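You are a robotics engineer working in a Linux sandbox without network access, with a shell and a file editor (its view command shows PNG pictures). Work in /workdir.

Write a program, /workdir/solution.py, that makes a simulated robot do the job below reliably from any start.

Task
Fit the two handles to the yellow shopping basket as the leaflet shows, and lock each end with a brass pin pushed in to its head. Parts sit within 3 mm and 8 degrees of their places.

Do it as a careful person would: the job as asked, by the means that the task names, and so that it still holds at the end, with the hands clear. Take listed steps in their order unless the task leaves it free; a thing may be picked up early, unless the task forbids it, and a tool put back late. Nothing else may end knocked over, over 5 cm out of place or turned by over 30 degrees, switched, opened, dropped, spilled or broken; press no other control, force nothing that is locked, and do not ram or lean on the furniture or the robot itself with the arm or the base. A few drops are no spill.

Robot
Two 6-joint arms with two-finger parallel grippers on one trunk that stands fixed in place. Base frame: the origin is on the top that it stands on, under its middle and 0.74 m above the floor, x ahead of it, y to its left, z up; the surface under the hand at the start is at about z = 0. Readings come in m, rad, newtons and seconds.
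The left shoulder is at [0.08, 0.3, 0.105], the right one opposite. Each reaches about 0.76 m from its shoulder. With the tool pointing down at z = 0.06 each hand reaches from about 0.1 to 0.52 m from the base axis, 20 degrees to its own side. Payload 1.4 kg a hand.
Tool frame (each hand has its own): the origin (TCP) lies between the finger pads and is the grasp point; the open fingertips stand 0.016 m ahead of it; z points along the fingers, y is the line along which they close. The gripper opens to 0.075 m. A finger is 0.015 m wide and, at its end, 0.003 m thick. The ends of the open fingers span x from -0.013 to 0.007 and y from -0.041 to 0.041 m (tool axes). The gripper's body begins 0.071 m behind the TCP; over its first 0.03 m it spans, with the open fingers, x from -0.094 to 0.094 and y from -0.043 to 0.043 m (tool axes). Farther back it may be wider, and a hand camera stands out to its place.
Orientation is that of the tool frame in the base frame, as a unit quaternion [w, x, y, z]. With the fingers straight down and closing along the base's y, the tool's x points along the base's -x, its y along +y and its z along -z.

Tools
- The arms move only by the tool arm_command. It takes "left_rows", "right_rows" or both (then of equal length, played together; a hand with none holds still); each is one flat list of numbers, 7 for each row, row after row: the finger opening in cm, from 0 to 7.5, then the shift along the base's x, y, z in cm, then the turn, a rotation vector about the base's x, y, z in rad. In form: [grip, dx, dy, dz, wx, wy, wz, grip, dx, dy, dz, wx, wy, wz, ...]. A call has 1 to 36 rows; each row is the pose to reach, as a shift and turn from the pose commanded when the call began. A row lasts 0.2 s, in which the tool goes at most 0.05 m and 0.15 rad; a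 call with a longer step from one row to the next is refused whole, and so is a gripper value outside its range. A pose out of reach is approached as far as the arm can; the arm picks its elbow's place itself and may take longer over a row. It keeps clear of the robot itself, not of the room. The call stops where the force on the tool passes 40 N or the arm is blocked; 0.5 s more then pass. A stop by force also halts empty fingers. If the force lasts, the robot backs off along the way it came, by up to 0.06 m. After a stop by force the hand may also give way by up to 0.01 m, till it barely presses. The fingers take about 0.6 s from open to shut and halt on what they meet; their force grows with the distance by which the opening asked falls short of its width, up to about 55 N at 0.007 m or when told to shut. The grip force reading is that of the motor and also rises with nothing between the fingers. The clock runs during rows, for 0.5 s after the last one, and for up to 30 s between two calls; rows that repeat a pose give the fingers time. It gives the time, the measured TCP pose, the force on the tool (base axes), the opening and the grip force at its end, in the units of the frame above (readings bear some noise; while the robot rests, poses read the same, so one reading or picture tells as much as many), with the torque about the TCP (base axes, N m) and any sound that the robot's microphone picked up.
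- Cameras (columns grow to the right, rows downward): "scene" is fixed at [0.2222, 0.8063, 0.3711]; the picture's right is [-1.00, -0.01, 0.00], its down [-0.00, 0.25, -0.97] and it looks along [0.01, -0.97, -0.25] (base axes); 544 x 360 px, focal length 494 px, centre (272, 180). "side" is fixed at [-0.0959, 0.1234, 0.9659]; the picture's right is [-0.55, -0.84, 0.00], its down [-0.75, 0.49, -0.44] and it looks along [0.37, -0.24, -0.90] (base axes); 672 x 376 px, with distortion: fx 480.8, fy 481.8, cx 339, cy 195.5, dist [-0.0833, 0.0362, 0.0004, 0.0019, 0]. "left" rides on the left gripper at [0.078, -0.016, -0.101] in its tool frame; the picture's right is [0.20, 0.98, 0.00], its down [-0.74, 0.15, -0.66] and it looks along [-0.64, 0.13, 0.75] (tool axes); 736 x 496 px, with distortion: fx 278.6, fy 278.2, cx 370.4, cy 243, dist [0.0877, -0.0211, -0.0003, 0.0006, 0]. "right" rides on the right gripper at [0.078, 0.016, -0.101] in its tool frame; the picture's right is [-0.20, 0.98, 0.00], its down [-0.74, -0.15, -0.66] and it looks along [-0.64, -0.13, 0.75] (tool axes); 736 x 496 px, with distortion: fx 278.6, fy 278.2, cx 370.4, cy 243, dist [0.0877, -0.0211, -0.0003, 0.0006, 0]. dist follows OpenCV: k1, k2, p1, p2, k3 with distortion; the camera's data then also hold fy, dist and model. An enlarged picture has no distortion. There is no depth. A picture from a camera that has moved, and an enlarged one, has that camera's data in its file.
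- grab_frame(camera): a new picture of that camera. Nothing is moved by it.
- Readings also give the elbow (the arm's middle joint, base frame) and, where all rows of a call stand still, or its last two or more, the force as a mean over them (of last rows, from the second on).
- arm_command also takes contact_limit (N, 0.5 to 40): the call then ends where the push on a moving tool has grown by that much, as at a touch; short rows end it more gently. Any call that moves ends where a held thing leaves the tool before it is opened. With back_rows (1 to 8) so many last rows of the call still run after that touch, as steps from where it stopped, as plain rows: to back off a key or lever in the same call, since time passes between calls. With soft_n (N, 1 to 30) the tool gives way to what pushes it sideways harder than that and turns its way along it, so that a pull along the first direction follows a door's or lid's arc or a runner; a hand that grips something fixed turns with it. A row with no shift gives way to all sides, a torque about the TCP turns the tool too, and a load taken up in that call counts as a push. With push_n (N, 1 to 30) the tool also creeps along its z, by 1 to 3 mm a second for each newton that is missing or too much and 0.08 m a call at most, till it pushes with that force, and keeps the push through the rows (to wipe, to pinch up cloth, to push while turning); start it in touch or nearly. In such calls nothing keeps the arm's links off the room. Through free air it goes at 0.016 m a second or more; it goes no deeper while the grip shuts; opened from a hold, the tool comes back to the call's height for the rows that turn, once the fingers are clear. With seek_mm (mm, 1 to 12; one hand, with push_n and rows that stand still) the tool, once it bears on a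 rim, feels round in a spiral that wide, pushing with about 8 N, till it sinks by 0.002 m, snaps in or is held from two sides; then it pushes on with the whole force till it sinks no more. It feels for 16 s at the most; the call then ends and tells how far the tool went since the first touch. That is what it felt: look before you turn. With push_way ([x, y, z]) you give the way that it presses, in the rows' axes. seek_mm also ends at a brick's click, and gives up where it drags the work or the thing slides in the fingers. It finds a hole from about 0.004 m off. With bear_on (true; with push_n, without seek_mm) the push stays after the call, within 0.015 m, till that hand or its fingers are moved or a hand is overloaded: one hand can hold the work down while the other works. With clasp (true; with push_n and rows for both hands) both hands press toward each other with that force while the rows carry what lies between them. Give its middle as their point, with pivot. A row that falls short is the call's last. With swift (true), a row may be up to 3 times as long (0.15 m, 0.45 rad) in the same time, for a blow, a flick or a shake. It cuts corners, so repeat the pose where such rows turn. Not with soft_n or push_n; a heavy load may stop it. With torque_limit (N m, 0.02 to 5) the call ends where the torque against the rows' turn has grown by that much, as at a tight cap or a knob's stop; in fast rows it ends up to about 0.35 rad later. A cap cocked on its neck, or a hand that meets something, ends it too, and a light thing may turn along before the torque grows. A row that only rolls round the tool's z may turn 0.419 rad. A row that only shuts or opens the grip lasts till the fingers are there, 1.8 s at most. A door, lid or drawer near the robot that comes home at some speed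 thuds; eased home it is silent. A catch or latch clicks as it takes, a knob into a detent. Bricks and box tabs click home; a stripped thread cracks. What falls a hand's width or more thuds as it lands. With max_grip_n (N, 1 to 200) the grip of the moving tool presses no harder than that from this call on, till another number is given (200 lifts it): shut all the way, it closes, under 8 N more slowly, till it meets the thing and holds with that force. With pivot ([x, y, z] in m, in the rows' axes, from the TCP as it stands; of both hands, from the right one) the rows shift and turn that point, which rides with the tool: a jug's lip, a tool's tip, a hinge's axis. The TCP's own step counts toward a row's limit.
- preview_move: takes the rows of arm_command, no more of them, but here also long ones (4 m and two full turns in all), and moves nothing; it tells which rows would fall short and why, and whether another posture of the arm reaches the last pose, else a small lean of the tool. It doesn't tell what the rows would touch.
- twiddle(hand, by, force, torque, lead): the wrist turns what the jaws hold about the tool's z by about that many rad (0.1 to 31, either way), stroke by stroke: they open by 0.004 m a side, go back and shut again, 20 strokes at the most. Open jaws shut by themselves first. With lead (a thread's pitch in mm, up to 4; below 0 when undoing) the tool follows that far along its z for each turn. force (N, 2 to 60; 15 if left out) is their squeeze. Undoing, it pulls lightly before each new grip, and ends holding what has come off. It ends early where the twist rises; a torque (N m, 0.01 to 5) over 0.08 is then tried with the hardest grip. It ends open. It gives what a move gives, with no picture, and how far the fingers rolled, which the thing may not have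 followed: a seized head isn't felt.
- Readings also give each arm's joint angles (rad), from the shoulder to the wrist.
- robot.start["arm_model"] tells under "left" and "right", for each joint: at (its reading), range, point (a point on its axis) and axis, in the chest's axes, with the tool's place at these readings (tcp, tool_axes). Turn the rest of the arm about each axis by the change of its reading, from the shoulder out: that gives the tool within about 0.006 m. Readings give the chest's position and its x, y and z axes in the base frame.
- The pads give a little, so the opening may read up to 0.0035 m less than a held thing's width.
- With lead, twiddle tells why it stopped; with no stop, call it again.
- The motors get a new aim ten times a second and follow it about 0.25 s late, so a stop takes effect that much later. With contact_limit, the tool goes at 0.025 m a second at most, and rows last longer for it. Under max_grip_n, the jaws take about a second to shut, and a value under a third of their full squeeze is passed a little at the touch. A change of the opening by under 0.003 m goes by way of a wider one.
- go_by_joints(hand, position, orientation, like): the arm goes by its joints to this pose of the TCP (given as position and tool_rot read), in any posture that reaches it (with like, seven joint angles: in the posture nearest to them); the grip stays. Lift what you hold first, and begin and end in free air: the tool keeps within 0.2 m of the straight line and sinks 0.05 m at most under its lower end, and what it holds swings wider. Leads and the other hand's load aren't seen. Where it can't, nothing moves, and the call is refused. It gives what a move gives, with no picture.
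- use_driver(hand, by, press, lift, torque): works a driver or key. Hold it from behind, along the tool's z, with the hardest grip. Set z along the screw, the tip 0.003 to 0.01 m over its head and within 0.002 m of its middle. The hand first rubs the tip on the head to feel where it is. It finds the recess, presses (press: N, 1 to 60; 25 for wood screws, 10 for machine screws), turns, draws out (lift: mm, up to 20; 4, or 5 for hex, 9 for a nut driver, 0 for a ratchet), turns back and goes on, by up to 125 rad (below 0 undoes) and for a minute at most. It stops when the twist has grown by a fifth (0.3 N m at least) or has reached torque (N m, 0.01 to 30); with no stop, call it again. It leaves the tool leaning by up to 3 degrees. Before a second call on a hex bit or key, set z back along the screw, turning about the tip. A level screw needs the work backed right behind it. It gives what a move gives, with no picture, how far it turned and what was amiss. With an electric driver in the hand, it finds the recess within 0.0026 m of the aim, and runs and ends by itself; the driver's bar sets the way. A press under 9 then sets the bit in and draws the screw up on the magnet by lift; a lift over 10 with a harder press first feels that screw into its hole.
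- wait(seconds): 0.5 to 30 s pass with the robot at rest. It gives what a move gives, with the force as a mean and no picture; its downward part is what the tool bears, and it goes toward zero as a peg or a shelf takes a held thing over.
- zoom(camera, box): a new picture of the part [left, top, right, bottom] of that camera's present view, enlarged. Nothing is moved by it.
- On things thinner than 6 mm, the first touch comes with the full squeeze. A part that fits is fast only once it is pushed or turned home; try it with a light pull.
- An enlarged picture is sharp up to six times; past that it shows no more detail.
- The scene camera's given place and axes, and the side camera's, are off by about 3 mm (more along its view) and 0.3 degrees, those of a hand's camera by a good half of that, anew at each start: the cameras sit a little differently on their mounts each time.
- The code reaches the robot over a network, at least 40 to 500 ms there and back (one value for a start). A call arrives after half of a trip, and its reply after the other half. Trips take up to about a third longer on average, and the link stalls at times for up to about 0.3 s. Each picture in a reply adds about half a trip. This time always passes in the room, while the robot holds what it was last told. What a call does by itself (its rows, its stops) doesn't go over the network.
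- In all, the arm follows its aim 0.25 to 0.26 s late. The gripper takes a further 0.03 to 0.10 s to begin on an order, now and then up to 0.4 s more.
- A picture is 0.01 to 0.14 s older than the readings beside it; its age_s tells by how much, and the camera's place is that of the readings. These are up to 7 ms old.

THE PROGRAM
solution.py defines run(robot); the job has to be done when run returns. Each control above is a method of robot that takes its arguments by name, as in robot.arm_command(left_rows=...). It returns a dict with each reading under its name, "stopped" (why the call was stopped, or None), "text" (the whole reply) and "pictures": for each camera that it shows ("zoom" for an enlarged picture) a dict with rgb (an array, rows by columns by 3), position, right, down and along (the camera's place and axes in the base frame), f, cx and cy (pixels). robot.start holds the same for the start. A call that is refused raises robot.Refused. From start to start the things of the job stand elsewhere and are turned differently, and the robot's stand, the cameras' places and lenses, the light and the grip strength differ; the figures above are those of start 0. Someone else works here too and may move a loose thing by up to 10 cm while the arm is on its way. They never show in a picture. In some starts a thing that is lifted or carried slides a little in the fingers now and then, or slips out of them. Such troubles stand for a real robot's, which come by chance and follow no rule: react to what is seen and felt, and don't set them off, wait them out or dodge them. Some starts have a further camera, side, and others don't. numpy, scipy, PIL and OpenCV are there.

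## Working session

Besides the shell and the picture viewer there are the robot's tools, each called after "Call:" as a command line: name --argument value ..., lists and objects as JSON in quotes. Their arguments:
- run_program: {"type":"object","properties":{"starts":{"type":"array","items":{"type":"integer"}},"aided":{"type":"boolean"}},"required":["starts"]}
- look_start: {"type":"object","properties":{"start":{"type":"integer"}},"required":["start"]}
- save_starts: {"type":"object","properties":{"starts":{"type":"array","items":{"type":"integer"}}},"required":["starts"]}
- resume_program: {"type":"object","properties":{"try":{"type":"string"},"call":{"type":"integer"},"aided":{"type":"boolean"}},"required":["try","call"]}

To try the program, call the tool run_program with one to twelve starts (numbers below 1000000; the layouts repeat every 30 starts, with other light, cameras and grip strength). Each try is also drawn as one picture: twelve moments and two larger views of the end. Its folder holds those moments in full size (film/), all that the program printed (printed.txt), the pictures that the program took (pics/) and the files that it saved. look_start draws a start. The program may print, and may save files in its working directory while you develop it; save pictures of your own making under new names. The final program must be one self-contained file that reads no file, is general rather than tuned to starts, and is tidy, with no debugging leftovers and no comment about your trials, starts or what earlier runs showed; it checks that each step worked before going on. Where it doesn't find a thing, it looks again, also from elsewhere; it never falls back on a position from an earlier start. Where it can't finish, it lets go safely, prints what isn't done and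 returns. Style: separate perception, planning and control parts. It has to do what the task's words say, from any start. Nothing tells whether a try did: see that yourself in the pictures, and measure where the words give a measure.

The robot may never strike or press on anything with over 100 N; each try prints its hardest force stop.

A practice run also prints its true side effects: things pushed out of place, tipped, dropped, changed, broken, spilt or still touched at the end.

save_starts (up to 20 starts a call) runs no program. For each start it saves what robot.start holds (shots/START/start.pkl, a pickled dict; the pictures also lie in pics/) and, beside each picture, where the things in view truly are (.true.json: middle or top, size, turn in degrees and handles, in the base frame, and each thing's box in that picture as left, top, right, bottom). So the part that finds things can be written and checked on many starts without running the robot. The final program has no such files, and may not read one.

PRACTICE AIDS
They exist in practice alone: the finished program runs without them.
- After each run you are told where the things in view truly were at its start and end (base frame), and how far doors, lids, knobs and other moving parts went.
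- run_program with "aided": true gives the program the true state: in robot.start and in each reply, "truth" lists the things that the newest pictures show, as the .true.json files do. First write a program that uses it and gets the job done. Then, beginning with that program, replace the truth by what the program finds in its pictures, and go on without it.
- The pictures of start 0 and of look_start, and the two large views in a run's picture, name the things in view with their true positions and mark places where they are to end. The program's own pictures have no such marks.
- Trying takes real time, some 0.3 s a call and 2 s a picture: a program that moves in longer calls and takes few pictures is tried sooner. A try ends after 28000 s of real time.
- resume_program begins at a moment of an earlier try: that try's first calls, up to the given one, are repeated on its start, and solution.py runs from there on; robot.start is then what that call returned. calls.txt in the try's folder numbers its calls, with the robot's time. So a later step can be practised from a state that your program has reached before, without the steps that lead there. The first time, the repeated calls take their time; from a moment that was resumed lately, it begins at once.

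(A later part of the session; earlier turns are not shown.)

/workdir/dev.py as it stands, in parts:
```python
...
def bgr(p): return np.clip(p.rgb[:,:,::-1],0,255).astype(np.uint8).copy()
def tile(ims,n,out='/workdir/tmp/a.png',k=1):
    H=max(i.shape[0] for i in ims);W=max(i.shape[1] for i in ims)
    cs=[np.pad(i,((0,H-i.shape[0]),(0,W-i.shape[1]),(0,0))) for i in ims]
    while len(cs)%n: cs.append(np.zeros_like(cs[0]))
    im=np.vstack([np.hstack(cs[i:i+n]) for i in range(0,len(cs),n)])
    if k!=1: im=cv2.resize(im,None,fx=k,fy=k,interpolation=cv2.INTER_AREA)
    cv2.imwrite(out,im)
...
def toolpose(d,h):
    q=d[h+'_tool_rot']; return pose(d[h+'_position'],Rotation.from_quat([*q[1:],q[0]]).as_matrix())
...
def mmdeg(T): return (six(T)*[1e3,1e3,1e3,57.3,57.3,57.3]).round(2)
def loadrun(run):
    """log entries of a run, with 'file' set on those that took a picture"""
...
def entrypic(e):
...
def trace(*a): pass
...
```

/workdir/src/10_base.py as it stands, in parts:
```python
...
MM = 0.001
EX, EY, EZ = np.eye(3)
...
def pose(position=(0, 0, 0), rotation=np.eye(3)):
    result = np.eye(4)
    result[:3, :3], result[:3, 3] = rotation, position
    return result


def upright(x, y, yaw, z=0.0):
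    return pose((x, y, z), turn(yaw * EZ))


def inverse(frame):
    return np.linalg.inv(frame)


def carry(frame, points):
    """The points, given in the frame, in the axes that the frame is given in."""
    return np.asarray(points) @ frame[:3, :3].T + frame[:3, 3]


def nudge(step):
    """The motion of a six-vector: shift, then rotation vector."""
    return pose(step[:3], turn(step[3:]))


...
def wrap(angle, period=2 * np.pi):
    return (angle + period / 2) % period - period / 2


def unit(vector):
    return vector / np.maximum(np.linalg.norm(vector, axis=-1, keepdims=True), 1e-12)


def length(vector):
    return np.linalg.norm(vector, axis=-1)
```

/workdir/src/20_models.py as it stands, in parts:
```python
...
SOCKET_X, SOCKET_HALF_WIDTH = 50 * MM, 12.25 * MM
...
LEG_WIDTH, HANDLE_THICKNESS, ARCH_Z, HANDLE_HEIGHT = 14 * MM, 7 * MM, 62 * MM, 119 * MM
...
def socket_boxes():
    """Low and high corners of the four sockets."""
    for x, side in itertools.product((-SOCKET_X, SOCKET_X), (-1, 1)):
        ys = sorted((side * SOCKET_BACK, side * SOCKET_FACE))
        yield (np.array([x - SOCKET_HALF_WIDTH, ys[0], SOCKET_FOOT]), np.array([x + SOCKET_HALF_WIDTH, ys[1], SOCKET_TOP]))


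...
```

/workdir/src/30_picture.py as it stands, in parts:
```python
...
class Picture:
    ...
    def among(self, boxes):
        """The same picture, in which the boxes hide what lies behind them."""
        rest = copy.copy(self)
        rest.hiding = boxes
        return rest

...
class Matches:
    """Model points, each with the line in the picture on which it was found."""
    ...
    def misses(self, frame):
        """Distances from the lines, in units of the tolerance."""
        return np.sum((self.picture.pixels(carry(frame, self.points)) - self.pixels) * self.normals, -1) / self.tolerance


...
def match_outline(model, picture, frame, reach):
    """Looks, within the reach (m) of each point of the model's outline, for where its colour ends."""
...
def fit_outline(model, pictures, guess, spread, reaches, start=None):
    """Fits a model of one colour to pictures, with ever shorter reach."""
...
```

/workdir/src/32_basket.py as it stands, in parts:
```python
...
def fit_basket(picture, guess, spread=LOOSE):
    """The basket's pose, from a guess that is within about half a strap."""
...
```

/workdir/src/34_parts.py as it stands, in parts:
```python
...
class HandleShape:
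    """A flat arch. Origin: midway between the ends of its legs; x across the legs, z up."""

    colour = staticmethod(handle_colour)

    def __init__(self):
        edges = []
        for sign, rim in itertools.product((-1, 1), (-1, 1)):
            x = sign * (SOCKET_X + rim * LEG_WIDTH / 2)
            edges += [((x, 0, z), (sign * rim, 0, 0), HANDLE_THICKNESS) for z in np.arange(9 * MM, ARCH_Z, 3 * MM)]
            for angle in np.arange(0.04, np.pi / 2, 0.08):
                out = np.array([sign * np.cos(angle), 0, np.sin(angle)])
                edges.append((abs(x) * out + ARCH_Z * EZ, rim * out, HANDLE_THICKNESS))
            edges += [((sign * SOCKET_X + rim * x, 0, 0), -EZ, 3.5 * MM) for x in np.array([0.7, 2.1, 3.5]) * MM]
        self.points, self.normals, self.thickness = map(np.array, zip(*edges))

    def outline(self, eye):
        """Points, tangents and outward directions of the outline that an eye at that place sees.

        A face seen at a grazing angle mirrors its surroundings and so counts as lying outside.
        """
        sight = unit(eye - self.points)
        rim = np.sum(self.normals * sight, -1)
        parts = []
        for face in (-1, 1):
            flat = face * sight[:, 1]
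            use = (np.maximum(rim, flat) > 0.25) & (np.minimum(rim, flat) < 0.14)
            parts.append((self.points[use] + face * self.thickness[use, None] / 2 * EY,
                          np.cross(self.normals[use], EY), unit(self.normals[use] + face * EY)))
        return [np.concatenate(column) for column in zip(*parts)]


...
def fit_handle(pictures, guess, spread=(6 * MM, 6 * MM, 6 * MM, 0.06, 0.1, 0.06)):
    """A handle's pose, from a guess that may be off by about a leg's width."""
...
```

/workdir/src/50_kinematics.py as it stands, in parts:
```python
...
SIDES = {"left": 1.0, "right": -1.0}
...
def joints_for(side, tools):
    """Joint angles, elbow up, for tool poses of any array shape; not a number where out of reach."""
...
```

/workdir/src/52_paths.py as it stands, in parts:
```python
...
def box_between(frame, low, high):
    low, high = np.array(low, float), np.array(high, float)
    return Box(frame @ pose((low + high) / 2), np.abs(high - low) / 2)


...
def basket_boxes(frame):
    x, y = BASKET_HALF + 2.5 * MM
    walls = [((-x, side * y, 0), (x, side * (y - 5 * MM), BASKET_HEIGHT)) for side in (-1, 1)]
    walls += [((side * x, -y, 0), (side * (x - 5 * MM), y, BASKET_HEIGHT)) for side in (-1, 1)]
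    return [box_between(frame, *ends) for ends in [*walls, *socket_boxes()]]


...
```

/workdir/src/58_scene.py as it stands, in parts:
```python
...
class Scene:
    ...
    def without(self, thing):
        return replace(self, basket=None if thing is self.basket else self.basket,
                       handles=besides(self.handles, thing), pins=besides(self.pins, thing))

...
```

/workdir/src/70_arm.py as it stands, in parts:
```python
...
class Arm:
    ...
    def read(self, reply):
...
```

View /workdir/tmp/a.png

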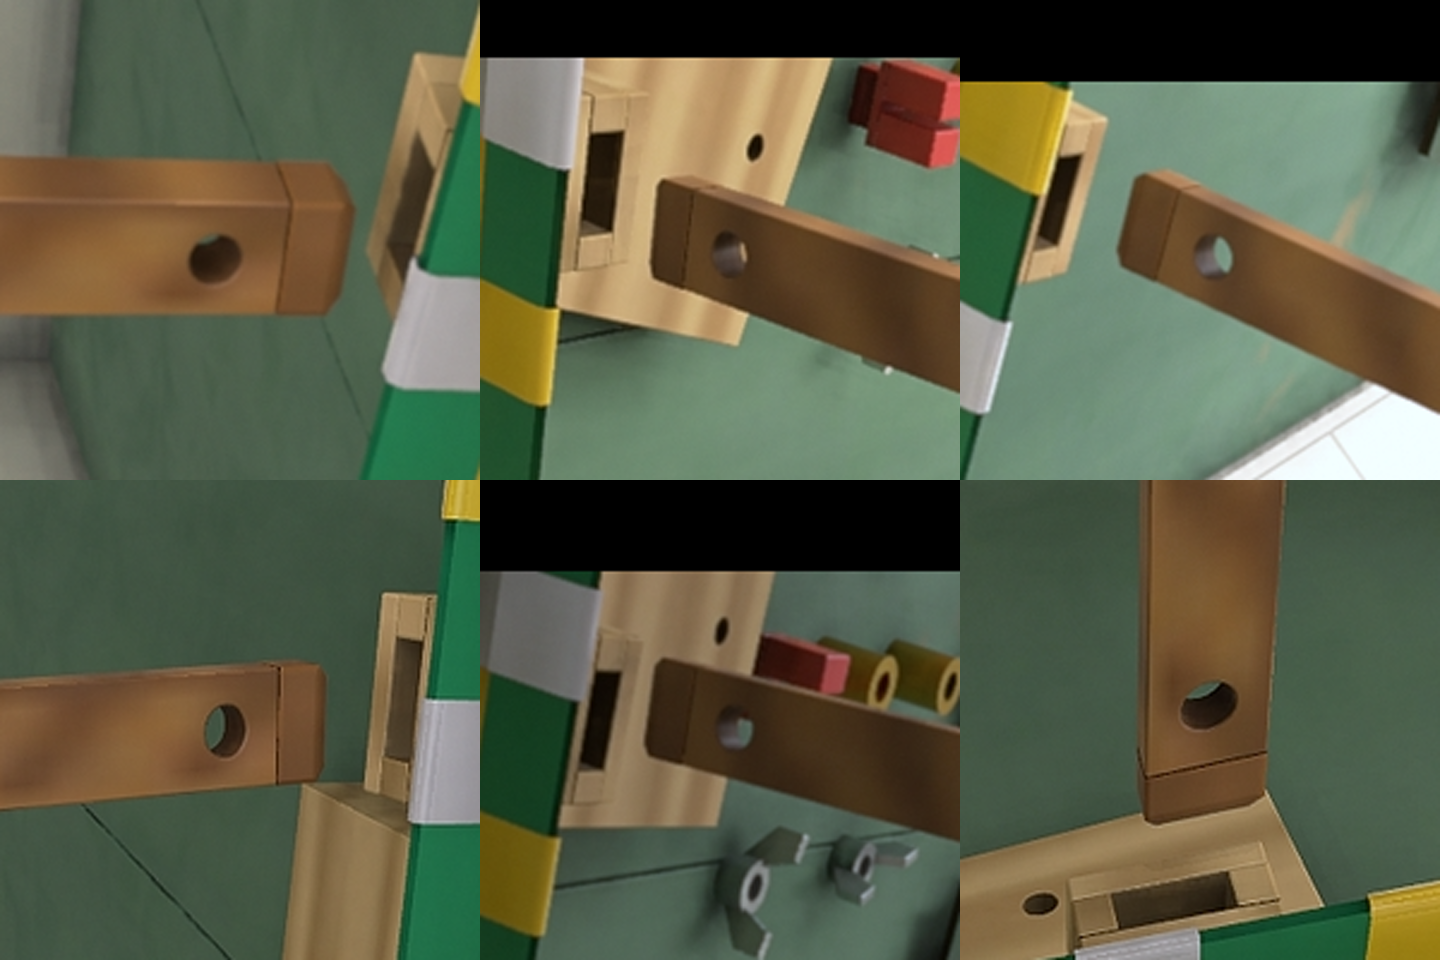

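```bash
cd /workdir && cat > t.py <<'E'
from dev import *
from scipy.optimize import least_squares
data=[]
for s in range(8):
    L=loadrun(f'runs/022_start{s}'); last=None
    for i,e in enumerate(L[:-1]):
        x=L[i+1]['extra']
        if e['name']=='zoom' and x['held'] and e['kw']['camera'] not in x['held']:
            h=list(x['held'])[0]; H=x[h][0]@x['held'][h]
            if H[2,3]<.108: continue
            if last and last[0]==h and last[1]>=2: continue
            last=(h,last[1]+1 if last and last[0]==h else 1)
            P=entrypic(e).among(basket_boxes(x['basket'])); data.append((s,e['n'],P,H,x[h][0]))
print(len(data))
def build(p,eye):
    w,t,r,az,rad,te,wa,ta=p*MM
    pts=[];nor=[];hw=[];ht=[];rr=[]
    for sign,rim in itertools.product((-1,1),(-1,1)):
        for z in np.arange(9*MM,ARCH_Z,3*MM): pts.append((sign*(SOCKET_X+rim*w/2),0,z)); nor.append((sign*rim,0,0)); ht.append(t); rr.append(r)
        for a in np.arange(.04,np.pi/2,.08):
            o=np.array([sign*np.cos(a),0,np.sin(a)]); pts.append((SOCKET_X+rim*wa/2)*o*(1,1,rad/SOCKET_X)+az*EZ); nor.append(rim*o); ht.append(ta); rr.append(r)
        for x in np.array([.7,2.1,3.5])*MM: pts.append((sign*SOCKET_X+rim*x,0,0)); nor.append(-EZ); ht.append(te); rr.append(0)
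    pts,nor,ht,rr=map(np.array,(pts,nor,ht,rr))
    sight=unit(eye-pts); rim=np.sum(nor*sight,-1); out=[]
    tan=np.cross(nor,EY); d=unit(np.cross(tan,sight)); d*=np.sign(np.sum(d*nor,-1))[:,None]
    face=np.sign(d[:,1]); P=pts+(face*(ht/2-rr))[:,None]*EY-rr[:,None]*nor+rr[:,None]*d
    return P,tan,d,rim
class M:
    colour=staticmethod(handle_colour)
    def __init__(s,p): s.p=p
    def outline(s,eye):
        P,t,d,rim=build(s.p,eye); s.use=~((rim>.04)&(rim<.25)); return P[s.use],t[s.use],d[s.use]
p=np.array([14,7,.8,62,50,3.5,14,7.]); frames=[d[3] for d in data]
for it in range(3):
    m=M(p); ms=[]
    for k,(s,n,P,H,tool) in enumerate(data):
        frames[k]=fit_outline(m,[P],H,np.array([.02]*3+[.1]*3),MM*np.array([5,4,3,2,1.5,1.5,1]),frames[k]).frame
        eye=carry(inverse(frames[k]),P.eye); q=match_outline(m,P,frames[k],2*MM); allp=build(p,eye)[0]
        idx=length(q.points[:,None]-allp).argmin(1); ms.append((q,idx,eye))
    def res(v):
        return np.concatenate([Matches(q.picture,build(v[:8],eye)[0][idx],q.pixels,q.normals).misses(frames[k]@nudge(v[9+6*k:15+6*k]*1e-3))+v[8] for k,(q,idx,eye) in enumerate(ms)]+[(v[:8]-p)*.05])
    from scipy.sparse import lil_matrix
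    N=sum(len(i) for _,i,_ in ms); S=lil_matrix((N+8,9+6*len(ms))); S[:,:9]=1; o=0
    for k,(_,i,_) in enumerate(ms): S[o:o+len(i),9+6*k:15+6*k]=1; o+=len(i)
    r=least_squares(res,np.r_[p,0,np.zeros(6*len(ms))],loss='cauchy',f_scale=.7,jac_sparsity=S,max_nfev=25,x_scale='jac')
    p=r.x[:8]; frames=[F@nudge(r.x[9+6*k:15+6*k]*1e-3) for k,F in enumerate(frames)]
    print(p.round(2),r.x[8].round(2),np.median(np.abs(r.fun)).round(2))
for (s,n,P,H,tool),F in zip(data,frames): print(s,n,mmdeg(inverse(F)@tool)[:3],'tool y in handle',np.degrees((inverse(F)@tool)[[0,2],1]).round(1),(carry(inverse(F),P.eye)*1e3).round())
E
python t.py
```

```text
30
[13.85  7.22  0.67 62.03 49.99  3.7  14.    7.06] -0.17 0.16
[13.79  7.27  0.66 62.04 49.99  3.81 13.99  7.05] -0.13 0.17
[13.79  7.24  0.62 62.05 50.    3.88 13.98  7.01] -0.12 0.17
0 70 [-33.41  -1.39 109.32] tool y in handle [-0.2  0.4] [-85. 245. 134.]
0 77 [-32.9   -1.84 109.51] tool y in handle [0.  0.3] [-70. 248. 142.]
1 62 [-27.33   2.15 108.62] tool y in handle [-0.4 -0.6] [ -97. -265.  154.]
1 69 [-27.77   1.46 108.88] tool y in handle [-0.1 -0.2] [ -99. -265.  161.]
1 152 [-36.53  -1.77 112.46] tool y in handle [ 0.5 -0.2] [-207.  203.   84.]
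1 159 [-37.33  -0.74 112.92] tool y in handle [ 0.2 -0.1] [-200.  206.   96.]
2 67 [-16.34   2.59 108.27] tool y in handle [ 0.3 -1. ] [  44. -261.  194.]
2 74 [-15.17  -1.17 109.89] tool y in handle [-2.1  4.5] [  51. -270.  176.]
2 136 [-30.96  -0.2  104.11] tool y in handle [-0.  0.] [  6. 283. 188.]
2 143 [-31.23  -0.28 104.58] tool y in handle [-0.1  0.3] [  8. 279. 206.]
3 72 [ -9.76   1.26 112.73] tool y in handle [-0.2 -1. ] [ -77. -264.  164.]
3 79 [ -9.42   5.09 112.07] tool y in handle [2.6 2.4] [-108. -256.  148.]
3 134 [-15.51  -0.23 108.32] tool y in handle [-0.3 -0. ] [-62. 292. 140.]
3 141 [-15.51   0.05 108.19] tool y in handle [-0.1 -0.4] [-57. 294. 155.]
4 72 [-31.85  -1.78 107.43] tool y in handle [-0.1  0.1] [-114.  172.  151.]
4 79 [-32.85  -1.49 107.65] tool y in handle [-0.4  0.2] [-111.  173.  162.]
4 121 [-14.26   0.75 111.94] tool y in handle [ 0.5 -0.5] [-106. -188.  161.]
4 126 [-14.86  -0.92 113.25] tool y in handle [1.3 3.4] [-120. -183.  155.]
5 68 [-21.42  -1.26 109.94] tool y in handle [ 0.1 -0.6] [ -9. 227. 171.]
5 75 [-21.23  -1.51 110.29] tool y in handle [-0.1 -0.6] [ -7. 224. 181.]
5 120 [-23.03   1.1  110.53] tool y in handle [0.1 0.3] [ -65. -221.  191.]
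5 127 [-23.31   3.91 110.11] tool y in handle [1.8 2.8] [ -79. -218.  194.]
6 68 [-23.7   -3.8  106.89] tool y in handle [-0.4  0.6] [-24. 263. 147.]
6 74 [-23.24  -3.25 106.56] tool y in handle [-0.1  0.4] [-22. 263. 160.]
6 130 [-25.06  -0.58 111.26] tool y in handle [-0.3  0. ] [ -57. -305.  154.]
6 137 [-24.69  -0.27 111.35] tool y in handle [-0.3 -0. ] [ -58. -301.  164.]
7 65 [-28.93  -2.55 108.44] tool y in handle [-0.3  0.6] [-30. 266. 150.]
7 72 [-28.83  -3.09 107.31] tool y in handle [-0.   0.3] [-23. 264. 159.]
7 110 [-15.02   0.6  108.66] tool y in handle [-0.3 -0.1] [-128. -267.  133.]
7 117 [-15.66  -0.13 109.01] tool y in handle [-0.3 -0.5] [-141. -265.  143.]
```

```bash
cd /workdir && cat > t2.py <<'E'
from dev import *
import sys
for run,lo,hi in (('021_start2',60,100),('022_start4',118,176),('022_start3',70,100)):
  L=loadrun('runs/'+run); print(run)
  for i,e in enumerate(L):
    if lo<=e['n']<=hi and e['name']=='zoom' and L[i+1]['extra']['held']:
        x=L[i+1]['extra']; h=list(x['held'])[0]; tool=x[h][0]; H=tool@x['held'][h]; B=x['basket']
        t=[t for t in e['truth'] if t['name']=='basket handle' and t['centre'][2]>.15]
        q=joints_for(SIDES[h],toolpose(e['read'],h))
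        print(e['n'],h,'tool tilt %.1f fit tilt %.1f'%(np.degrees(np.arcsin(tool[2,1])),np.degrees(np.arcsin(H[2,1]*np.sign(H[:3,1]@tool[:3,1])))),'true',[(t['tilt'],t['yaw']) for t in t],'q',np.degrees(q).round(1),'gap',e['read'][h+'_finger_gap'],e['read'][h+'_grip_force'])
E
python t2.py
```

```text
021_start2
67 left tool tilt -0.1 fit tilt 0.2 true [(3, -103.0)] q [-32.7  -1.3  81.8  74.2   9.1  18. ] gap 0.0063 59.1
72 left tool tilt -0.2 fit tilt -5.9 true [(0, -104.0)] q [-31.1   1.4  80.4  75.2   7.5  16.5] gap 0.0063 59.0
76 left tool tilt 5.4 fit tilt 5.5 true [(6, -103.0)] q [-35.    3.5  78.   77.8  14.   19. ] gap 0.0063 58.5
83 left tool tilt 0.4 fit tilt -4.9 true [(1, -104.0)] q [-31.8   1.9  79.8  75.9   8.3  17.2] gap 0.0063 59.0
89 left tool tilt 5.1 fit tilt 5.1 true [(5, -104.0)] q [-34.6   2.8  78.8  77.   13.3  17.6] gap 0.0063 58.6
99 left tool tilt 0.3 fit tilt 0.9 true [(1, -104.0)] q [-31.7   0.3  84.6  72.2   8.1  16.8] gap 0.0063 58.5
022_start4
121 left tool tilt 0.1 fit tilt -0.9 true [(3, -90.0)] q [-39.1  -4.2  82.9  84.   15.   38.3] gap 0.0065 59.2
126 left tool tilt 1.5 fit tilt 0.6 true [(2, -89.0)] q [-39.1  -0.6  81.   85.8  14.7  39.7] gap 0.0065 58.9
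131 left tool tilt 0.8 fit tilt 1.0 true [(2, -89.0)] q [-39.   -2.7  84.6  83.2  14.7  39.6] gap 0.0065 59.0
134 left tool tilt 1.5 fit tilt 1.7 true [(2, -89.0)] q [-38.9  -1.2  83.   84.4  14.5  39.4] gap 0.0065 58.9
141 left tool tilt 0.1 fit tilt -5.2 true [(0, -88.0)] q [-38.5  -1.6  81.7  85.3  13.8  40.6] gap 0.0065 59.2
148 left tool tilt 4.9 fit tilt 3.5 true [(6, -90.0)] q [-42.    0.1  79.9  87.2  19.   41.3] gap 0.0065 59.0
152 left tool tilt 1.8 fit tilt 0.3 true [(2, -89.0)] q [-39.4  -0.8  80.8  86.   15.4  40.3] gap 0.0065 60.1
158 left tool tilt 1.4 fit tilt 1.7 true [(2, -89.0)] q [-39.3  -2.8  85.1  82.9  15.4  39.9] gap 0.0065 59.4
161 left tool tilt 1.8 fit tilt -1.4 true [(2, -89.0)] q [-39.3  -1.4  82.5  84.7  15.5  40.1] gap 0.0065 59.0
168 left tool tilt 3.1 fit tilt 1.9 true [(3, -90.0)] q [-39.9  -0.7  81.1  86.1  16.5  39.8] gap 0.0065 58.6
173 left tool tilt 1.7 fit tilt 0.2 true [(2, -89.0)] q [-39.4  -1.1  81.4  85.5  15.4  40. ] gap 0.0065 59.2
022_start3
72 left tool tilt -0.0 fit tilt 0.3 true [(4, -92.0)] q [-51.7   1.2  78.4  79.8  20.8  43. ] gap 0.0065 59.0
79 left tool tilt 0.1 fit tilt -2.6 true [(1, -91.0)] q [-48.4   5.3  75.2  81.1  17.5  41.1] gap 0.0065 58.9
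85 left tool tilt 2.5 fit tilt 2.8 true [(4, -91.0)] q [-50.9   5.8  74.6  82.2  21.3  43.5] gap 0.0065 58.9
89 left tool tilt -0.0 fit tilt -0.7 true [(1, -92.0)] q [-48.4   4.7  75.9  80.5  17.5  40.7] gap 0.0065 59.3
96 left tool tilt 0.2 fit tilt 0.5 true [(1, -91.0)] q [-48.7   4.9  75.3  81.   18.2  41.6] gap 0.0065 59.1
```

```bash
cd /workdir && python - <<'E'
p='src/34_parts.py'; s=open(p).read()
old=s[s.index("            parts.append((self.points[use] + face"):s.index("        return [np.concatenate(column) for column in zip(*parts)]")]
new='''            corner, tangents = self.normals[use] + face * EY, np.cross(self.normals[use], EY)
            across = unit(np.cross(tangents, sight[use]))
            across *= np.sign(np.sum(across * corner, -1))[:, None]
            points = self.points[use] + face * self.thickness[use, None] / 2 * EY + self.ROUNDING * (across - corner)
            parts.append((points, tangents, across))
'''
s=s.replace(old,new)
s=s.replace('''    colour = staticmethod(handle_colour)

    def __init__(self):
        edges = []
        for sign, rim''','''    colour = staticmethod(handle_colour)
    ROUNDING = 0.7 * MM

    def __init__(self):
        edges = []
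        for sign, rim''').replace("-EZ, 3.5 * MM) for x","-EZ, 5 * MM) for x")
open(p,'w').write(s)
E
grep -h " held " runs/022_start*/trace.txt | cut -c1-70
cat > t2.py <<'E'
from dev import *
import sys
def tframe(x,z=0): return upright(x['centre'][0],x['centre'][1],wrap(np.radians(x['yaw']+90),np.pi),z)
def flat(held):
    """the held pose laid into the plane between the pads"""
    y=np.sign(held[1,1])*EY; x=unit(held[:3,0]*(1,0,1)); return pose(held[:3,3]*(1,0,1),np.c_[x,y,np.cross(x,y)])
R={}
for s in range(8):
  L=loadrun(f'runs/022_start{s}'); cnt={}
  for i,e in enumerate(L[:-1]):
    x=L[i+1]['extra']
    if e['name']=='zoom' and x['held'] and e['kw']['camera'] not in x['held']:
        h=list(x['held'])[0]; tool=x[h][0]; H=tool@x['held'][h]; B=x['basket']
        cnt[h]=cnt.get(h,0)+1
        if cnt[h]>7 or (s==2 and e['n']>158): continue
        Z=entrypic(e); W=entrypic(L[i-1]); W.camera=Z.camera
        B=fit_basket(W,B).frame
        Z=Z.among(basket_boxes(B)); W=W.among(basket_boxes(B))
        b=[t for t in e['truth'] if t['name']=='shopping basket']; t=[t for t in e['truth'] if t['name']=='basket handle']
        if not b: continue
        TB=tframe(b[0]); 
        if TB[:3,0]@B[:3,0]<0: TB=TB@upright(0,0,np.pi)
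        c=carry(inverse(B)@H,.0595*EZ); t=min((carry(inverse(TB),q['centre']) for q in t),key=lambda q:length(q-c))
        G=tool@flat(x['held'][h]); socks=[box_between(B,*q) for q in socket_boxes()]
        out={'old':H,'hand':G}
        for name,ps,sp in (('loose',[W,Z],[6e-3,6e-3,6e-3,.06,.1,.06]),('tilt',[Z.without(socks)],[6e-3,6e-3,6e-3,.001,.1,.003]),('tiltWZ',[W.without(socks),Z.without(socks)],[6e-3,6e-3,6e-3,.001,.1,.003]),('stiff',[Z.without(socks)],[6e-3,6e-3,6e-3,.0005,.1,.001])):
            out[name]=fit_handle(ps,G,sp).frame
        for k,F in out.items(): R.setdefault(k,[]).append(np.r_[s*2+(h=='left'),(carry(inverse(B)@F,.0595*EZ)-t)*1e3,np.degrees((inverse(G)@F)[1,[2,0]])])
for k,v in R.items():
    v=np.array(v); print(k,len(v),'rms',np.sqrt((v[:,1:]**2).mean(0)).round(2),'max',np.abs(v[:,1:]).max(0).round(1))
    print('   y by group',[float(v[v[:,0]==g,2].mean().round(1)) for g in sorted(set(v[:,0]))])
E
python t2.py
```

```text
171 295s held 0.86 49 [-0.4  0.3 -0.7  0.   3.8  0.2]
205 324s held 0.88 49 [-0.4 -0.1 -0.7  0.   0.7 -0.1]
235 350s held 0.88 49 [-0.2 -0.  -0.2  0.   0.6 -0.1]
295 427s held 0.77 41 [ 3.7  0.1 -1.   0.   0.9  0.7]
200 286s held 0.86 18 [-1.3 -0.4 -1.3  0.  -0.4 -0.1]
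185 268s held 1.00 17 [-4.  -0.9 -2.3 -0.  -1.   0.1]
206 289s held 1.00 21 [ 0.5  0.1 -0.3 -0.  -1.4  0. ]
227 310s held 1.00 20 [ 0.5  0.  -0.3  0.  -0.3  0.2]
295 397s held 0.89 16 [-5.  -1.5 -3.2 -0.   0.7  0.1]
322 422s held 1.00 25 [-0.5  0.2  0.2  0.  -0.2  0.2]
349 447s held 1.00 27 [-0.8  0.1  0.3  0.   0.1  0.1]
186 266s held 0.95 20 [-3.3 -0.7 -2.5  0.  -2.2 -0.4]
214 290s held 0.92 22 [-0.   0.4  0.2  0.  -3.3 -0. ]
238 312s held 0.96 23 [ 0.3  0.  -0.3 -0.  -0.6  0.2]
319 411s held 1.00 19 [-0.2 -0.1 -1.3 -0.   0.3  0.1]
347 434s held 1.00 20 [ 0.1  0.3 -0.6  0.  -0.4 -0. ]
371 457s held 0.89 16 [ 0.5 -0.4 -0.5  0.   1.6  0.1]
old 97 rms [1.25 2.21 1.06 1.28 0.92] max [4.8 7.8 4.6 5.6 3.3]
   y by group [0.6, -2.9, 2.1, -1.5, 0.2, -1.4, 1.6, -0.7, 2.6, -0.7, 0.4, -1.2, 1.5, 1.1, -4.4]
hand 97 rms [1.29 1.66 1.03 0.   0.  ] max [4.9 3.7 4.3 0.  0. ]
   y by group [-0.8, -1.5, 1.2, -0.7, 2.2, -0.9, 1.0, -1.3, 1.4, -0.7, 2.6, -3.1, 0.2, 2.0, -0.2]
loose 97 rms [0.83 1.43 0.62 1.08 0.71] max [2.7 5.1 2.3 4.9 2.5]
   y by group [0.8, 0.0, 2.1, -0.7, -0.2, -0.9, -0.4, -0.0, -0.6, -0.0, 0.1, -0.6, 1.1, 0.4, -1.3]
tilt 97 rms [0.56 0.65 0.52 0.01 0.08] max [1.3 1.7 1.4 0.  0.2]
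   y by group [0.8, 0.8, 0.3, -0.5, 0.0, -0.9, 0.5, -0.3, 0.6, -0.1, 0.3, -0.6, 0.5, 0.5, -0.1]
tiltWZ 97 rms [0.85 1.2  0.6  0.01 0.11] max [4.3 6.3 2.3 0.  0.4]
   y by group [0.8, 0.4, 0.6, -0.7, 0.0, -0.9, 0.8, -0.2, 0.6, -0.1, 0.5, -0.7, 0.7, 0.6, -2.4]
stiff 97 rms [0.59 0.69 0.52 0.   0.01] max [1.4 1.8 1.5 0.  0. ]
   y by group [0.7, 1.2, 0.1, -0.5, -0.0, -0.9, 0.4, -0.5, 0.7, -0.1, 0.3, -0.7, 0.4, 0.5, 0.1]
```

```bash
cd /workdir && for s in 0 3; do echo "== $s"; awk '/STEP (insert|shift|slide)/{f=1} f' runs/022_start$s/trace.txt | grep -v " look \| down \| gap " | sed 's/  */ /g; s/\[ /[/g' | awk '/track/{t=$4" "$5; next} {print $0, (t?"T "t:""); t=""}' | cut -d' ' -f1,3- | cut -c1-150; done
```

```text
== 0
153 STEP insert_pin -1.0 room 0.0163 [-3.8 2.2 12.2 170. -0. 0. ] penalty 0.0046 
157 pin 0.88 92 [329.2 86.4 5.6 -0.1 0. 160.2] 
162 pin 0.88 92 [329.1 84.7 6.4 -0. -0. 159.9] 
171 held 0.86 49 [-0.4 0.3 -0.7 0. 3.8 0.2] 
173 line up [-23.4 -0.4 2.2] [-23.4 -0.3 2.4 -0.6 0.4 -0.1] [((60, -131, 92), 95)] T 0.00 0
179 line up [-0.2 -0.7 0.7] [-0.2 -0.6 0.7 0.2 -0.2 -0.3] [((60, -108, 90), 95)] T 0.22 13
185 line up [0.4 0.9 -1.1] [0.4 0.8 -1.2 0.2 -0.2 0.2] [((58, -108, 89), 95)] T 0.15 13
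191 line up [0.5 0.4 -0.7] [0.5 0.6 -0.7 -0.1 0. -0.4] [((59, -108, 89), 95)] T 0.00 0
200 advance 0.01 [-17.4 -7.9 0.1 0.3 0.7 -1. ] [0.6 -1.3 -2.3] [((57, -105, 89), 95)] T 0.93 70
201 advance 0.0084 [-17.3 -7.9 0.3 0.2 0.8 -1. ] [0.6 -1.3 -2.3] [((57, -105, 89), 95)] T 0.93 69
205 held 0.88 49 [-0.4 -0.1 -0.7 0. 0.7 -0.1] 
207 line up [-21.7 -0.6 2. ] [-21.7 -0.6 2.1 -0.7 0.4 0.2] [((51, -128, 94), 96)] T 0.99 36
213 line up [0.4 0.8 0.6] [0.4 0.9 0.6 0.4 0. -0.1] [((49, -106, 92), 96)] T 0.95 79
219 line up [0.3 -0.2 -1.1] [0.3 -0.1 -1. 0.1 0.1 -0. ] [((50, -106, 90), 96)] T 0.95 76
225 line up [0.4 1.1 0. ] [0.4 1.1 -0.1 -0.2 -0.1 -0. ] [((49, -106, 91), 96)] T 0.95 78
231 advance 0.01 [-17.6 2.6 -0.1 -0.1 0.5 -1.9] [0.4 -0.6 -0.5] [((48, -105, 91), 96)] T 0.95 84
235 held 0.88 49 [-0.2 -0. -0.2 0. 0.6 -0.1] 
237 line up [-23.1 -1.6 3.2] [-23.1 -1.7 3.3 -0.7 0.3 0.3] [((52, -129, 91), 96)] T 0.99 33
240 line up [0. -0.2 0.5] [0. -0.2 0.5 0.4 -0.1 -0. ] [((51, -106, 89), 97)] T 0.95 76
244 advance 0.01 [-11.7 0.6 -0.2 0.5 0.4 -0.5] [0.4 -0.9 0.1] [((49, -98, 88), 96)] T 0.94 94
249 advance 0.0027 [-3.9 0.3 0.1 0.7 0.4 -0.7] [-0.5 -0.6 -0.6] [((50, -91, 89), 96)] T 0.93 127
252 advance -0.0015 [-3.6 0.4 0.3 0.8 0.5 -1.3] [-0.2 0.6 -1.5] [((50, -90, 89), 96)] T 0.93 127
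257 head 0.81 43 [-2. 0.2 -1.1 -0. -3.2 -1.4] eye [0.0015 0.0666 0.1505] [((50, -90, 89), 94)] 
257 STEP press_pin -1.0 room 0.015 [-19.2 0. 9.7 175.7 -0. 39. ] penalty 0.0 
259 line up [-27.6 -1.6 0.9] [-27.6 -1.9 1. -0.8 0.1 0.6] [((50, -90, 89), 94)] T 0.00 0
264 line up [-1.6 -2.2 -0.7] [-1.6 -2. -0.5 0. 0.4 -0.4] [((50, -90, 89), 94)] T 0.89 43
267 line up [-0.5 -0.5 -0.4] [-0.5 -0.5 -0.4 -0.1 0. -0.1] [((50, -90, 89), 94)] T 0.82 46
274 advance -0.005 [-1.8 1.1 -0.4 0.1 -0.1 -1.2] [-0.1 0.7 -0.2] [((49, -88, 89), 93)] T 0.84 113
278 head 0.92 49 [0.3 0.2 -0.9 -0. -4.1 -0.1] eye [0.0103 -0.0028 0.177 ] [((49, -88, 89), 93)] 
278 STEP insert_pin -1.0 room 0.0162 [-3.8 0. 10.5 180. -0. 0. ] penalty 0.003 
282 pin 0.87 90 [350.5 -90.1 4.2 -0.2 -0.1 -128.4] 
286 pin 0.88 92 [349.8 -90.1 4.5 -0.2 -0.1 -128.2] 
295 held 0.77 41 [3.7 0.1 -1. 0. 0.9 0.7] 
297 line up [-19.8 0.4 -1.3] [-19.8 0.5 -1.3 0.2 -0.1 -0.2] [((49, -88, 89), 93), ((-52, -126, 88), 91)] T 0.00 0
300 line up [0.7 1.3 0.8] [0.7 1.3 0.9 -0.1 0.3 -0.1] [((49, -88, 89), 93), ((-52, -106, 89), 91)] T 0.93 35
303 line up [-0. 0.5 0.1] [-0. 0.6 -0. -0.2 -0.2 -0.1] [((49, -88, 89), 93), ((-51, -106, 88), 91)] T 0.92 35
308 advance 0.01 [-11.6 0.1 0.8 -0.4 -0.2 0.2] [-0.1 0.4 -0.6] [((50, -89, 89), 93), ((-50, -99, 89), 91)] T 0.91 43
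313 advance 0.0026 [-4.3 -0.2 0.1 -0.7 -0.3 0.3] [0.2 -1.1 2.4] [((50, -89, 89), 93), ((-49, -93, 89), 91)] T 0.91 76
316 advance -0.0015 [-3.4 -0.1 0.3 -1. -0.5 1.5] [0.6 2.1 1.2] [((51, -88, 89), 93), ((-49, -92, 89), 91)] T 0.92 76
322 head 0.00 0 [0. 0. 0. 0. -0. 0.] eye [0.0082 -0.0107 0.1485] [((51, -88, 89), 93), ((-49, -92, 88), 97)] 
322 TROUBLE a pin is not in its hole 
== 3
180 STEP insert_pin 1.0 room 0.0187 [-12. 2.2 12.6 -3.8 146.5 -12.8] penalty 0.0033 
183 pin 0.90 89 [296.9 165. 4.8 -0.2 -0.2 -97.8] 
183 REPLAN a pin lies elsewhere 
183 STEP insert_pin 1.0 room 0.0161 [-10.8 2.3 12.9 -3.3 151.5 -13.3] penalty 0.003 
186 pin 0.91 94 [297. 165.2 5.2 -0.3 -0.2 -97.8] 
190 pin 0.96 87 [296.4 165.7 5.2 -0.1 -0.1 -97.7] 
200 held 0.86 18 [-1.3 -0.4 -1.3 0. -0.4 -0.1] 
202 line up [-23.1 -6.3 -3.3] [-23.1 -5.9 -3.1 -0.8 0.4 -1. ] [((-56, 133, 84), 89)] T 0.99 121
208 line up [-0.2 -1.4 -0.5] [-0.2 -1.4 -0.5 0.1 -0. 0. ] [((-53, 110, 89), 90)] T 1.00 131
214 line up [-0.3 -0.6 -0.5] [-0.3 -0.4 -0.3 -0.4 0.4 -0.4] [((-52, 110, 90), 89)] T 1.00 132
219 advance 0.01 [-11.2 0.3 -1.1 -0.3 0.8 -0.7] [0.4 1.1 -0.8] [((-51, 102, 89), 89)] T 0.99 135
224 advance 0.0022 [-5.8 0.8 -1.1 -0.6 0.4 -1.9] [-0.9 1.1 -1.3] [((-51, 96, 90), 88)] T 0.99 135
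228 advance -0.0015 [-4. 0.9 -1.2 -0.6 0.1 -2.7] [-0.1 2.4 -1.2] [((-50, 94, 90), 88)] T 0.99 136
231 advance -0.0015 [-3.3 1.3 -1. -0.5 -0.3 -3.4] [0.3 0.6 -0.9] [((-49, 94, 91), 88)] T 0.99 137
236 head 0.70 37 [-5.6 -1.1 -1.3 0. -5. 2. ] eye [0.0044 -0.0726 0.1557] [((-51, 94, 88), 98)] 
236 STEP press_pin 1.0 room 0.015 [-22.3 0. 5.3 0. 135. 0. ] penalty 0.0 
238 line up [-31.9 -0.2 -0.7] [-31.9 -0.3 -0.6 1.4 0.2 0.3] [((-51, 94, 88), 98)] T 0.99 129
244 line up [-1.7 -1.6 -1.6] [-1.7 -1.6 -1.6 -0.5 0. -0. ] [((-51, 94, 88), 98)] T 0.99 131
247 line up [-0.6 0.4 -0.3] [-0.6 0.3 -0.2 -0.1 0.2 0.2] [((-51, 94, 88), 98)] T 0.99 132
254 advance -0.005 [-2.1 1.1 -0.6 -0.3 0.4 -1. ] [1.2 1.6 -1.5] [((-49, 88, 89), 90)] T 0.99 133
258 head 0.96 51 [0.4 -0.1 -1.4 0. -4.9 -0.6] eye [0.0091 -0.0446 0.1682] [((-49, 88, 89), 93)] 
258 STEP shift_pin -1.0 room -1.0 [-7.9 -5.1 14.1 -158.8 3.7 -20.9] penalty 0.0086 
263 pin 0.81 74 [152.6 5.2 9.8 -0. -0.1 -78.7] 
268 pin 0.81 69 [150.6 6.2 10.2 -0. -0.1 -78.5] 
273 TROUBLE the fingers did not get a proper hold 
```

```bash
cd /workdir && cat > pt.sh <<'E'
#!/bin/bash
# compact trace of a run: pt.sh RUN [from] [to]
awk -v a=${2:-0} -v b=${3:-99999} '$1>=a && $1<=b' runs/$1/trace.txt | grep -v " look " | sed 's/  */ /g; s/\[ /[/g; s/ \]/]/g' | awk '/ track /{t=$4" "$5; next} {print $0, (t?"T "t:""); t=""}' | cut -d' ' -f1,3- | sed -E 's/(line up \[[^]]*\]) \[[^]]*\]/\1/' | cut -c1-${W:-140}
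E
chmod +x pt.sh; for s in 5 6; do echo "== $s"; ./pt.sh 022_start$s 165 | grep -v "line up\| pin 0\|down\|gap\|handle\|guide"; done; ./pt.sh 022_start3 260
cat > v.py <<'E'
"""v.py RUN:N ... shows the pictures taken at those calls"""
from dev import *
ims=[]; C={}
for a in sys.argv[1:]:
    if ':' not in a: continue
    r,ns=a.split(':'); L=C.setdefault(r,loadrun('runs/'+r))
    for n in ns.split(','):
        e=[e for e in L if e['n']<=int(n) and e.get('file')][-1]; im=bgr(entrypic(e)); cv2.putText(im,f"{r} {e['n']}",(5,20),0,.7,(0,0,255),2); ims.append(im)
k=[a for a in sys.argv[1:] if ':' not in a]
tile(ims,int(k[0]) if k else 3,k=float(k[1]) if len(k)>1 else .66)
E
python v.py 022_start0:321,322 022_start5:479 022_start6:410 022_start3:263,268
```

```text
== 5
168 seated -0.0011 [((1, 81, 133), 0), ((0, -81, 133), 0)] 
168 STEP insert_pin -1.0 room 0.0187 [-12. 0. 10.9 0. 147. 0.] penalty 0.0048 
185 held 1.00 17 [-4. -0.9 -2.3 -0. -1. 0.1] 
197 advance 0.01 [-11.5 -0. -0.4 -0. 0.2 0.1] [0.1 -1.2 0.5] [((-50, -105, 90), 91)] T 0.98 126
202 advance 0.0025 [-10.7 -0.9 -1.3 0.3 0. 1.6] [0.1 -1.4 -1.] [((-50, -104, 90), 90)] T 0.99 128
206 held 1.00 21 [0.5 0.1 -0.3 -0. -1.4 0.] 
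218 advance 0.01 [-12.1 -0.2 -0.7 0.1 0.6 0.2] [0.6 -0.8 -1.5] [((-51, -105, 92), 89)] T 0.99 127
223 advance 0.0031 [-11.9 -2.6 -0.9 0.2 -0. 1.9] [0. -1.8 -1.7] [((-49, -106, 93), 89)] T 0.99 127
227 held 1.00 20 [0.5 0. -0.3 0. -0.3 0.2] 
247 advance 0.01 [-10.7 -0.1 -0.3 -0. 0.2 0.1] [-0.5 -0.6 -0.4] [((-52, -105, 89), 89)] T 0.99 129
252 advance 0.0017 [-3.5 -1.3 -0.9 -0. 0.2 0.6] [0.7 -0.1 -0.7] [((-50, -98, 89), 89)] T 0.99 127
255 advance -0.0015 [-0.8 -1.4 -0.5 -0. -0.1 1.1] [1. -0.4 -0.9] [((-50, -94, 89), 89)] T 0.99 128
260 head 0.74 39 [-5.9 1.2 -1. 0. -3.4 -1.6] eye [-0.0003 0.0679 0.1878] [((-50, -95, 88), 98)] 
260 STEP press_pin -1.0 room 0.015 [-22.3 0. 5.3 0. 135. 0.] penalty 0.0 
275 advance -0.005 [-1.8 -2. -0.1 0.3 0.7 1.4] [2.6 -0.7 1.] [((-50, -88, 89), 90)] T 0.99 128
279 head 0.92 49 [0.5 -0.1 -1.1 -0. -4.3 2.4] eye [0.0075 0.063 0.1719] [((-50, -89, 89), 93)] 
279 STEP insert_pin -1.0 room 0.0187 [-12. 0. 10.9 0. 147. 0.] penalty 0.0048 
295 held 0.89 16 [-5. -1.5 -3.2 -0. 0.7 0.1] 
313 advance 0.01 [-10.6 -0.4 0.7 -0.2 0. 0.2] [-3.5 -2.2 0.2] [((50, -106, 93), 89), ((-50, -89, 89), 93)] T 0.98 130
318 advance 0.0016 [-9.5 2. -1.3 0.1 -0.7 -1.4] [-1. -1.6 0.3] [((48, -105, 92), 89), ((-49, -90, 89), 93)] T 0.98 127
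322 held 1.00 25 [-0.5 0.2 0.2 0. -0.2 0.2] 
340 advance 0.01 [-10.7 -1.2 -0.4 -0. -0.2 -0.] [-3.3 -1.5 -0.7] [((52, -106, 93), 89), ((-49, -90, 89), 93)] T 0.99 131
345 advance 0.0017 [-10. 2.2 -0.8 0.1 -1. -1.7] [-4.7 -2.4 -0.2] [((49, -105, 94), 89), ((-49, -89, 89), 93)] T 0.99 127
349 held 1.00 27 [-0.8 0.1 0.3 0. 0.1 0.1] 
361 advance 0.01 [-9.6 -0.1 0.5 -0.1 0.1 0.3] [-2.2 -1.4 -0.4] [((50, -103, 90), 89), ((-49, -89, 89), 93)] T 0.95 129
366 advance 0.0006 [-5.4 0.2 -0.6 0.1 -0.1 -0.5] [-1.6 -1.4 -2.] [((50, -100, 90), 88), ((-50, -89, 89), 93)] T 0.96 128
370 advance -0.0015 [-3.2 0.6 -0.6 -0. -0.7 -1.3] [-2.9 -1.8 -1.6] [((50, -98, 90), 89), ((-49, -88, 89), 93)] T 0.96 125
373 advance -0.0015 [-3.3 0.8 -0.7 0. -0.9 -1.7] [-2.5 -0.7 -0.6] [((50, -97, 90), 88), ((-49, -89, 89), 93)] T 0.96 127
379 head 0.97 28 [-10. -0.5 -0.1 -0. 1.3 0.6] eye [-0.0367 -0.0131 0.1877] [((50, -99, 87), 102), ((-50, -88, 89), 93)] 
379 STEP press_pin -1.0 room 0.015 [-22.3 0. 5.3 0. 135. 0.] penalty 0.0 
406 advance -0.005 [-12.5 0.5 -0.5 0.3 -0.6 -3.1] [-3.8 -2. -0.8] [((49, -99, 86), 104), ((-51, -88, 89), 93)] T 0.99 119
410 head 0.53 29 [-9.8 -0.4 -0.4 -0. -2.9 -0.8] eye [0.0006 -0.0353 0.1939] [((49, -99, 87), 103), ((-51, -88, 89), 93)] 
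410 STEP press_pin -1.0 room 0.015 [-22.3 0. 5.3 0. 135. 0.] penalty 0.0 
422 advance -0.005 [-11.4 -0.1 -0.8 0.2 -0.9 -2.5] [-0.8 -0.7 1.] [((50, -99, 86), 108), ((-50, -88, 89), 93)] T 0.99 120
426 head 0.49 26 [-9.4 2.4 -1.2 -0. -3. -1.7] eye [0.0172 0.0667 0.1427] [((49, -100, 86), 107), ((-50, -88, 89), 93)] 
426 STEP press_pin -1.0 room 0.015 [-22.3 0. 5.3 0. 135. 0.] penalty 0.0 
449 advance -0.005 [-7.5 0.7 -0.4 0.3 -0. -2.3] [-1.4 -1.2 -0.4] [((49, -100, 84), 116), ((-50, -89, 89), 93)] T 0.99 116
453 head 0.57 30 [-10.9 -1. -0.4 0. 1.8 2.7] eye [-0.0352 -0.0541 0.178] [((49, -100, 84), 116), ((-50, -89, 89), 93)] 
453 STEP press_pin -1.0 room 0.015 [-22.3 0. 5.3 0. 135. 0.] penalty 0.0 
475 advance -0.005 [-0.4 -0.1 -0.3 -0.8 0.3 -0.6] [-1.5 -1. -0.8] [((50, -99, 82), 128), ((-49, -89, 89), 93)] T 0.99 117
479 head 0.00 0 [0. 0. 0. 0. 0. 0.] eye [-0.0221 -0.0178 0.1998] [((-49, -89, 89), 93)] 
479 TROUBLE a pin is not in its hole 
== 6
171 seated -0.0016 [((-1, 81, 133), 0), ((1, -80, 133), 0)] 
171 STEP insert_pin -1.0 room 0.0161 [-10.8 0. 11.2 0. 152. 0.] penalty 0.0045 
186 held 0.95 20 [-3.3 -0.7 -2.5 0. -2.2 -0.4] 
205 advance 0.01 [-12.1 0.6 -2.1 0.4 0.6 0.2] [0.9 -1. -0.5] [((-51, -105, 89), 92)] T 0.99 128
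210 advance 0.0031 [-11.7 -1.1 -1.4 0.7 -0.1 1.6] [-0.6 -0.3 -1.8] [((-51, -104, 91), 91)] T 0.99 129
214 held 0.92 22 [-0. 0.4 0.2 0. -3.3 -0.] 
229 advance 0.01 [-12.4 0.4 -1.4 -0.1 0.4 0.4] [-0.1 -0.6 -0.8] [((-50, -106, 91), 89)] T 0.99 126
234 advance 0.0034 [-12.5 -2.1 -2.2 -0. -0.3 1.7] [0. -2.8 -1.2] [((-50, -105, 92), 89)] T 0.99 127
238 held 0.96 23 [0.3 0. -0.3 -0. -0.6 0.2] 
249 advance 0.01 [-10.6 -0.7 -0.8 -0.1 0.2 0.1] [-0.4 -0.4 -0.8] [((-52, -103, 89), 89)] T 0.98 126
254 advance 0.0016 [-4.7 -1.6 -1.3 -0.2 -0.3 0.8] [0.1 -1. -0.6] [((-50, -97, 89), 89)] T 0.98 126
258 advance -0.0015 [-4.3 -1.9 -1.3 -0.3 -0.9 1.9] [0.5 -1.9 -0.5] [((-51, -97, 89), 89)] T 0.99 127
263 head 0.74 39 [-8.5 0.5 -0.9 -0. -3.6 -0.1] eye [0.0232 0.0797 0.1838] [((-50, -98, 87), 101)] 
263 STEP press_pin -1.0 room 0.015 [-22.3 0. 5.3 0. 135. 0.] penalty 0.0 
278 advance -0.005 [-4.3 -2. -0.4 0.6 0.6 1.] [-0.7 -1.2 -0.3] [((-51, -91, 89), 95)] T 0.99 127
282 head 0.94 50 [-2.1 -0.2 -1.4 0. -4.3 1.7] eye [0.0125 -0.0085 0.1763] [((-51, -91, 89), 95)] 
282 STEP press_pin -1.0 room 0.015 [-22.3 0. 5.3 0. 135. 0.] penalty 0.0 
296 advance -0.005 [-1.6 -1.5 -1.4 0.4 0.5 1.1] [-0.6 -0.5 -1.7] [((-51, -88, 89), 90)] T 0.99 128
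300 head 0.91 48 [0.4 -0.3 -1.5 -0. -4.2 1.2] eye [0.0019 0.0482 0.166] [((-52, -89, 89), 93)] 
300 STEP insert_pin -1.0 room 0.0151 [-12. -2.2 12.6 3.8 146.5 12.8] penalty 0.0033 
319 held 1.00 19 [-0.2 -0.1 -1.3 -0. 0.3 0.1] 
333 advance 0.01 [-13. 0.3 -0.5 0.1 0. -0.6] [-1. -0.7 -1.] [((-51, -89, 89), 93), ((49, -105, 90), 90)] T 0.94 129
338 advance 0.004 [-8.8 0.7 -0.9 -0.1 -0.2 -1.3] [1.8 -1. -0.3] [((-50, -88, 89), 93), ((50, -100, 90), 90)] T 0.95 131
343 advance -0.0002 [-8.4 1. -1. -0.1 -0.5 -2.5] [-3.2 -0.7 -1.] [((-49, -89, 90), 93), ((50, -100, 90), 90)] T 0.95 131
347 held 1.00 20 [0.1 0.3 -0.6 0. -0.4 -0.] 
362 advance 0.01 [-13.6 0.1 -0.6 0.2 -0. -0.4] [1.7 -0.5 0.1] [((-51, -88, 89), 93), ((50, -106, 91), 90)] T 0.98 131
367 advance 0.0046 [-13.6 3.8 -1.5 0.3 -0.6 -2.4] [-1.7 -0.8 0.8] [((-51, -88, 89), 93), ((46, -105, 92), 89)] T 0.98 129
371 held 0.89 16 [0.5 -0.4 -0.5 0. 1.6 0.1] 
395 advance 0.01 [-11.3 -0.4 0.6 0.2 -0.1 -0.5] [-0.5 -0.6 -0.5] [((-50, -89, 89), 93), ((50, -104, 90), 91)] T 0.99 132
400 advance 0.0023 [-5.7 0.1 -0.3 0. -0.3 -1.] [-1.3 -0.7 -0.5] [((-49, -89, 89), 93), ((50, -97, 89), 91)] T 0.99 132
404 advance -0.0015 [1.2 0.1 -0.4 0.2 -0.2 -1.2] [-0.5 -0.5 0.9] [((-49, -89, 89), 93), ((51, -90, 89), 91)] T 0.99 138
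410 TROUBLE the basket is not in sight 
263 pin 0.81 74 [152.6 5.2 9.8 -0. -0.1 -78.7] 
268 pin 0.81 69 [150.6 6.2 10.2 -0. -0.1 -78.5] 
271 down [1.4 -1.6 -5. -0. 0.2 -0.2] [-0.3 -0.5 2.5] 
272 gap 0.0 of 0.011 
273 TROUBLE the fingers did not get a proper hold 
```

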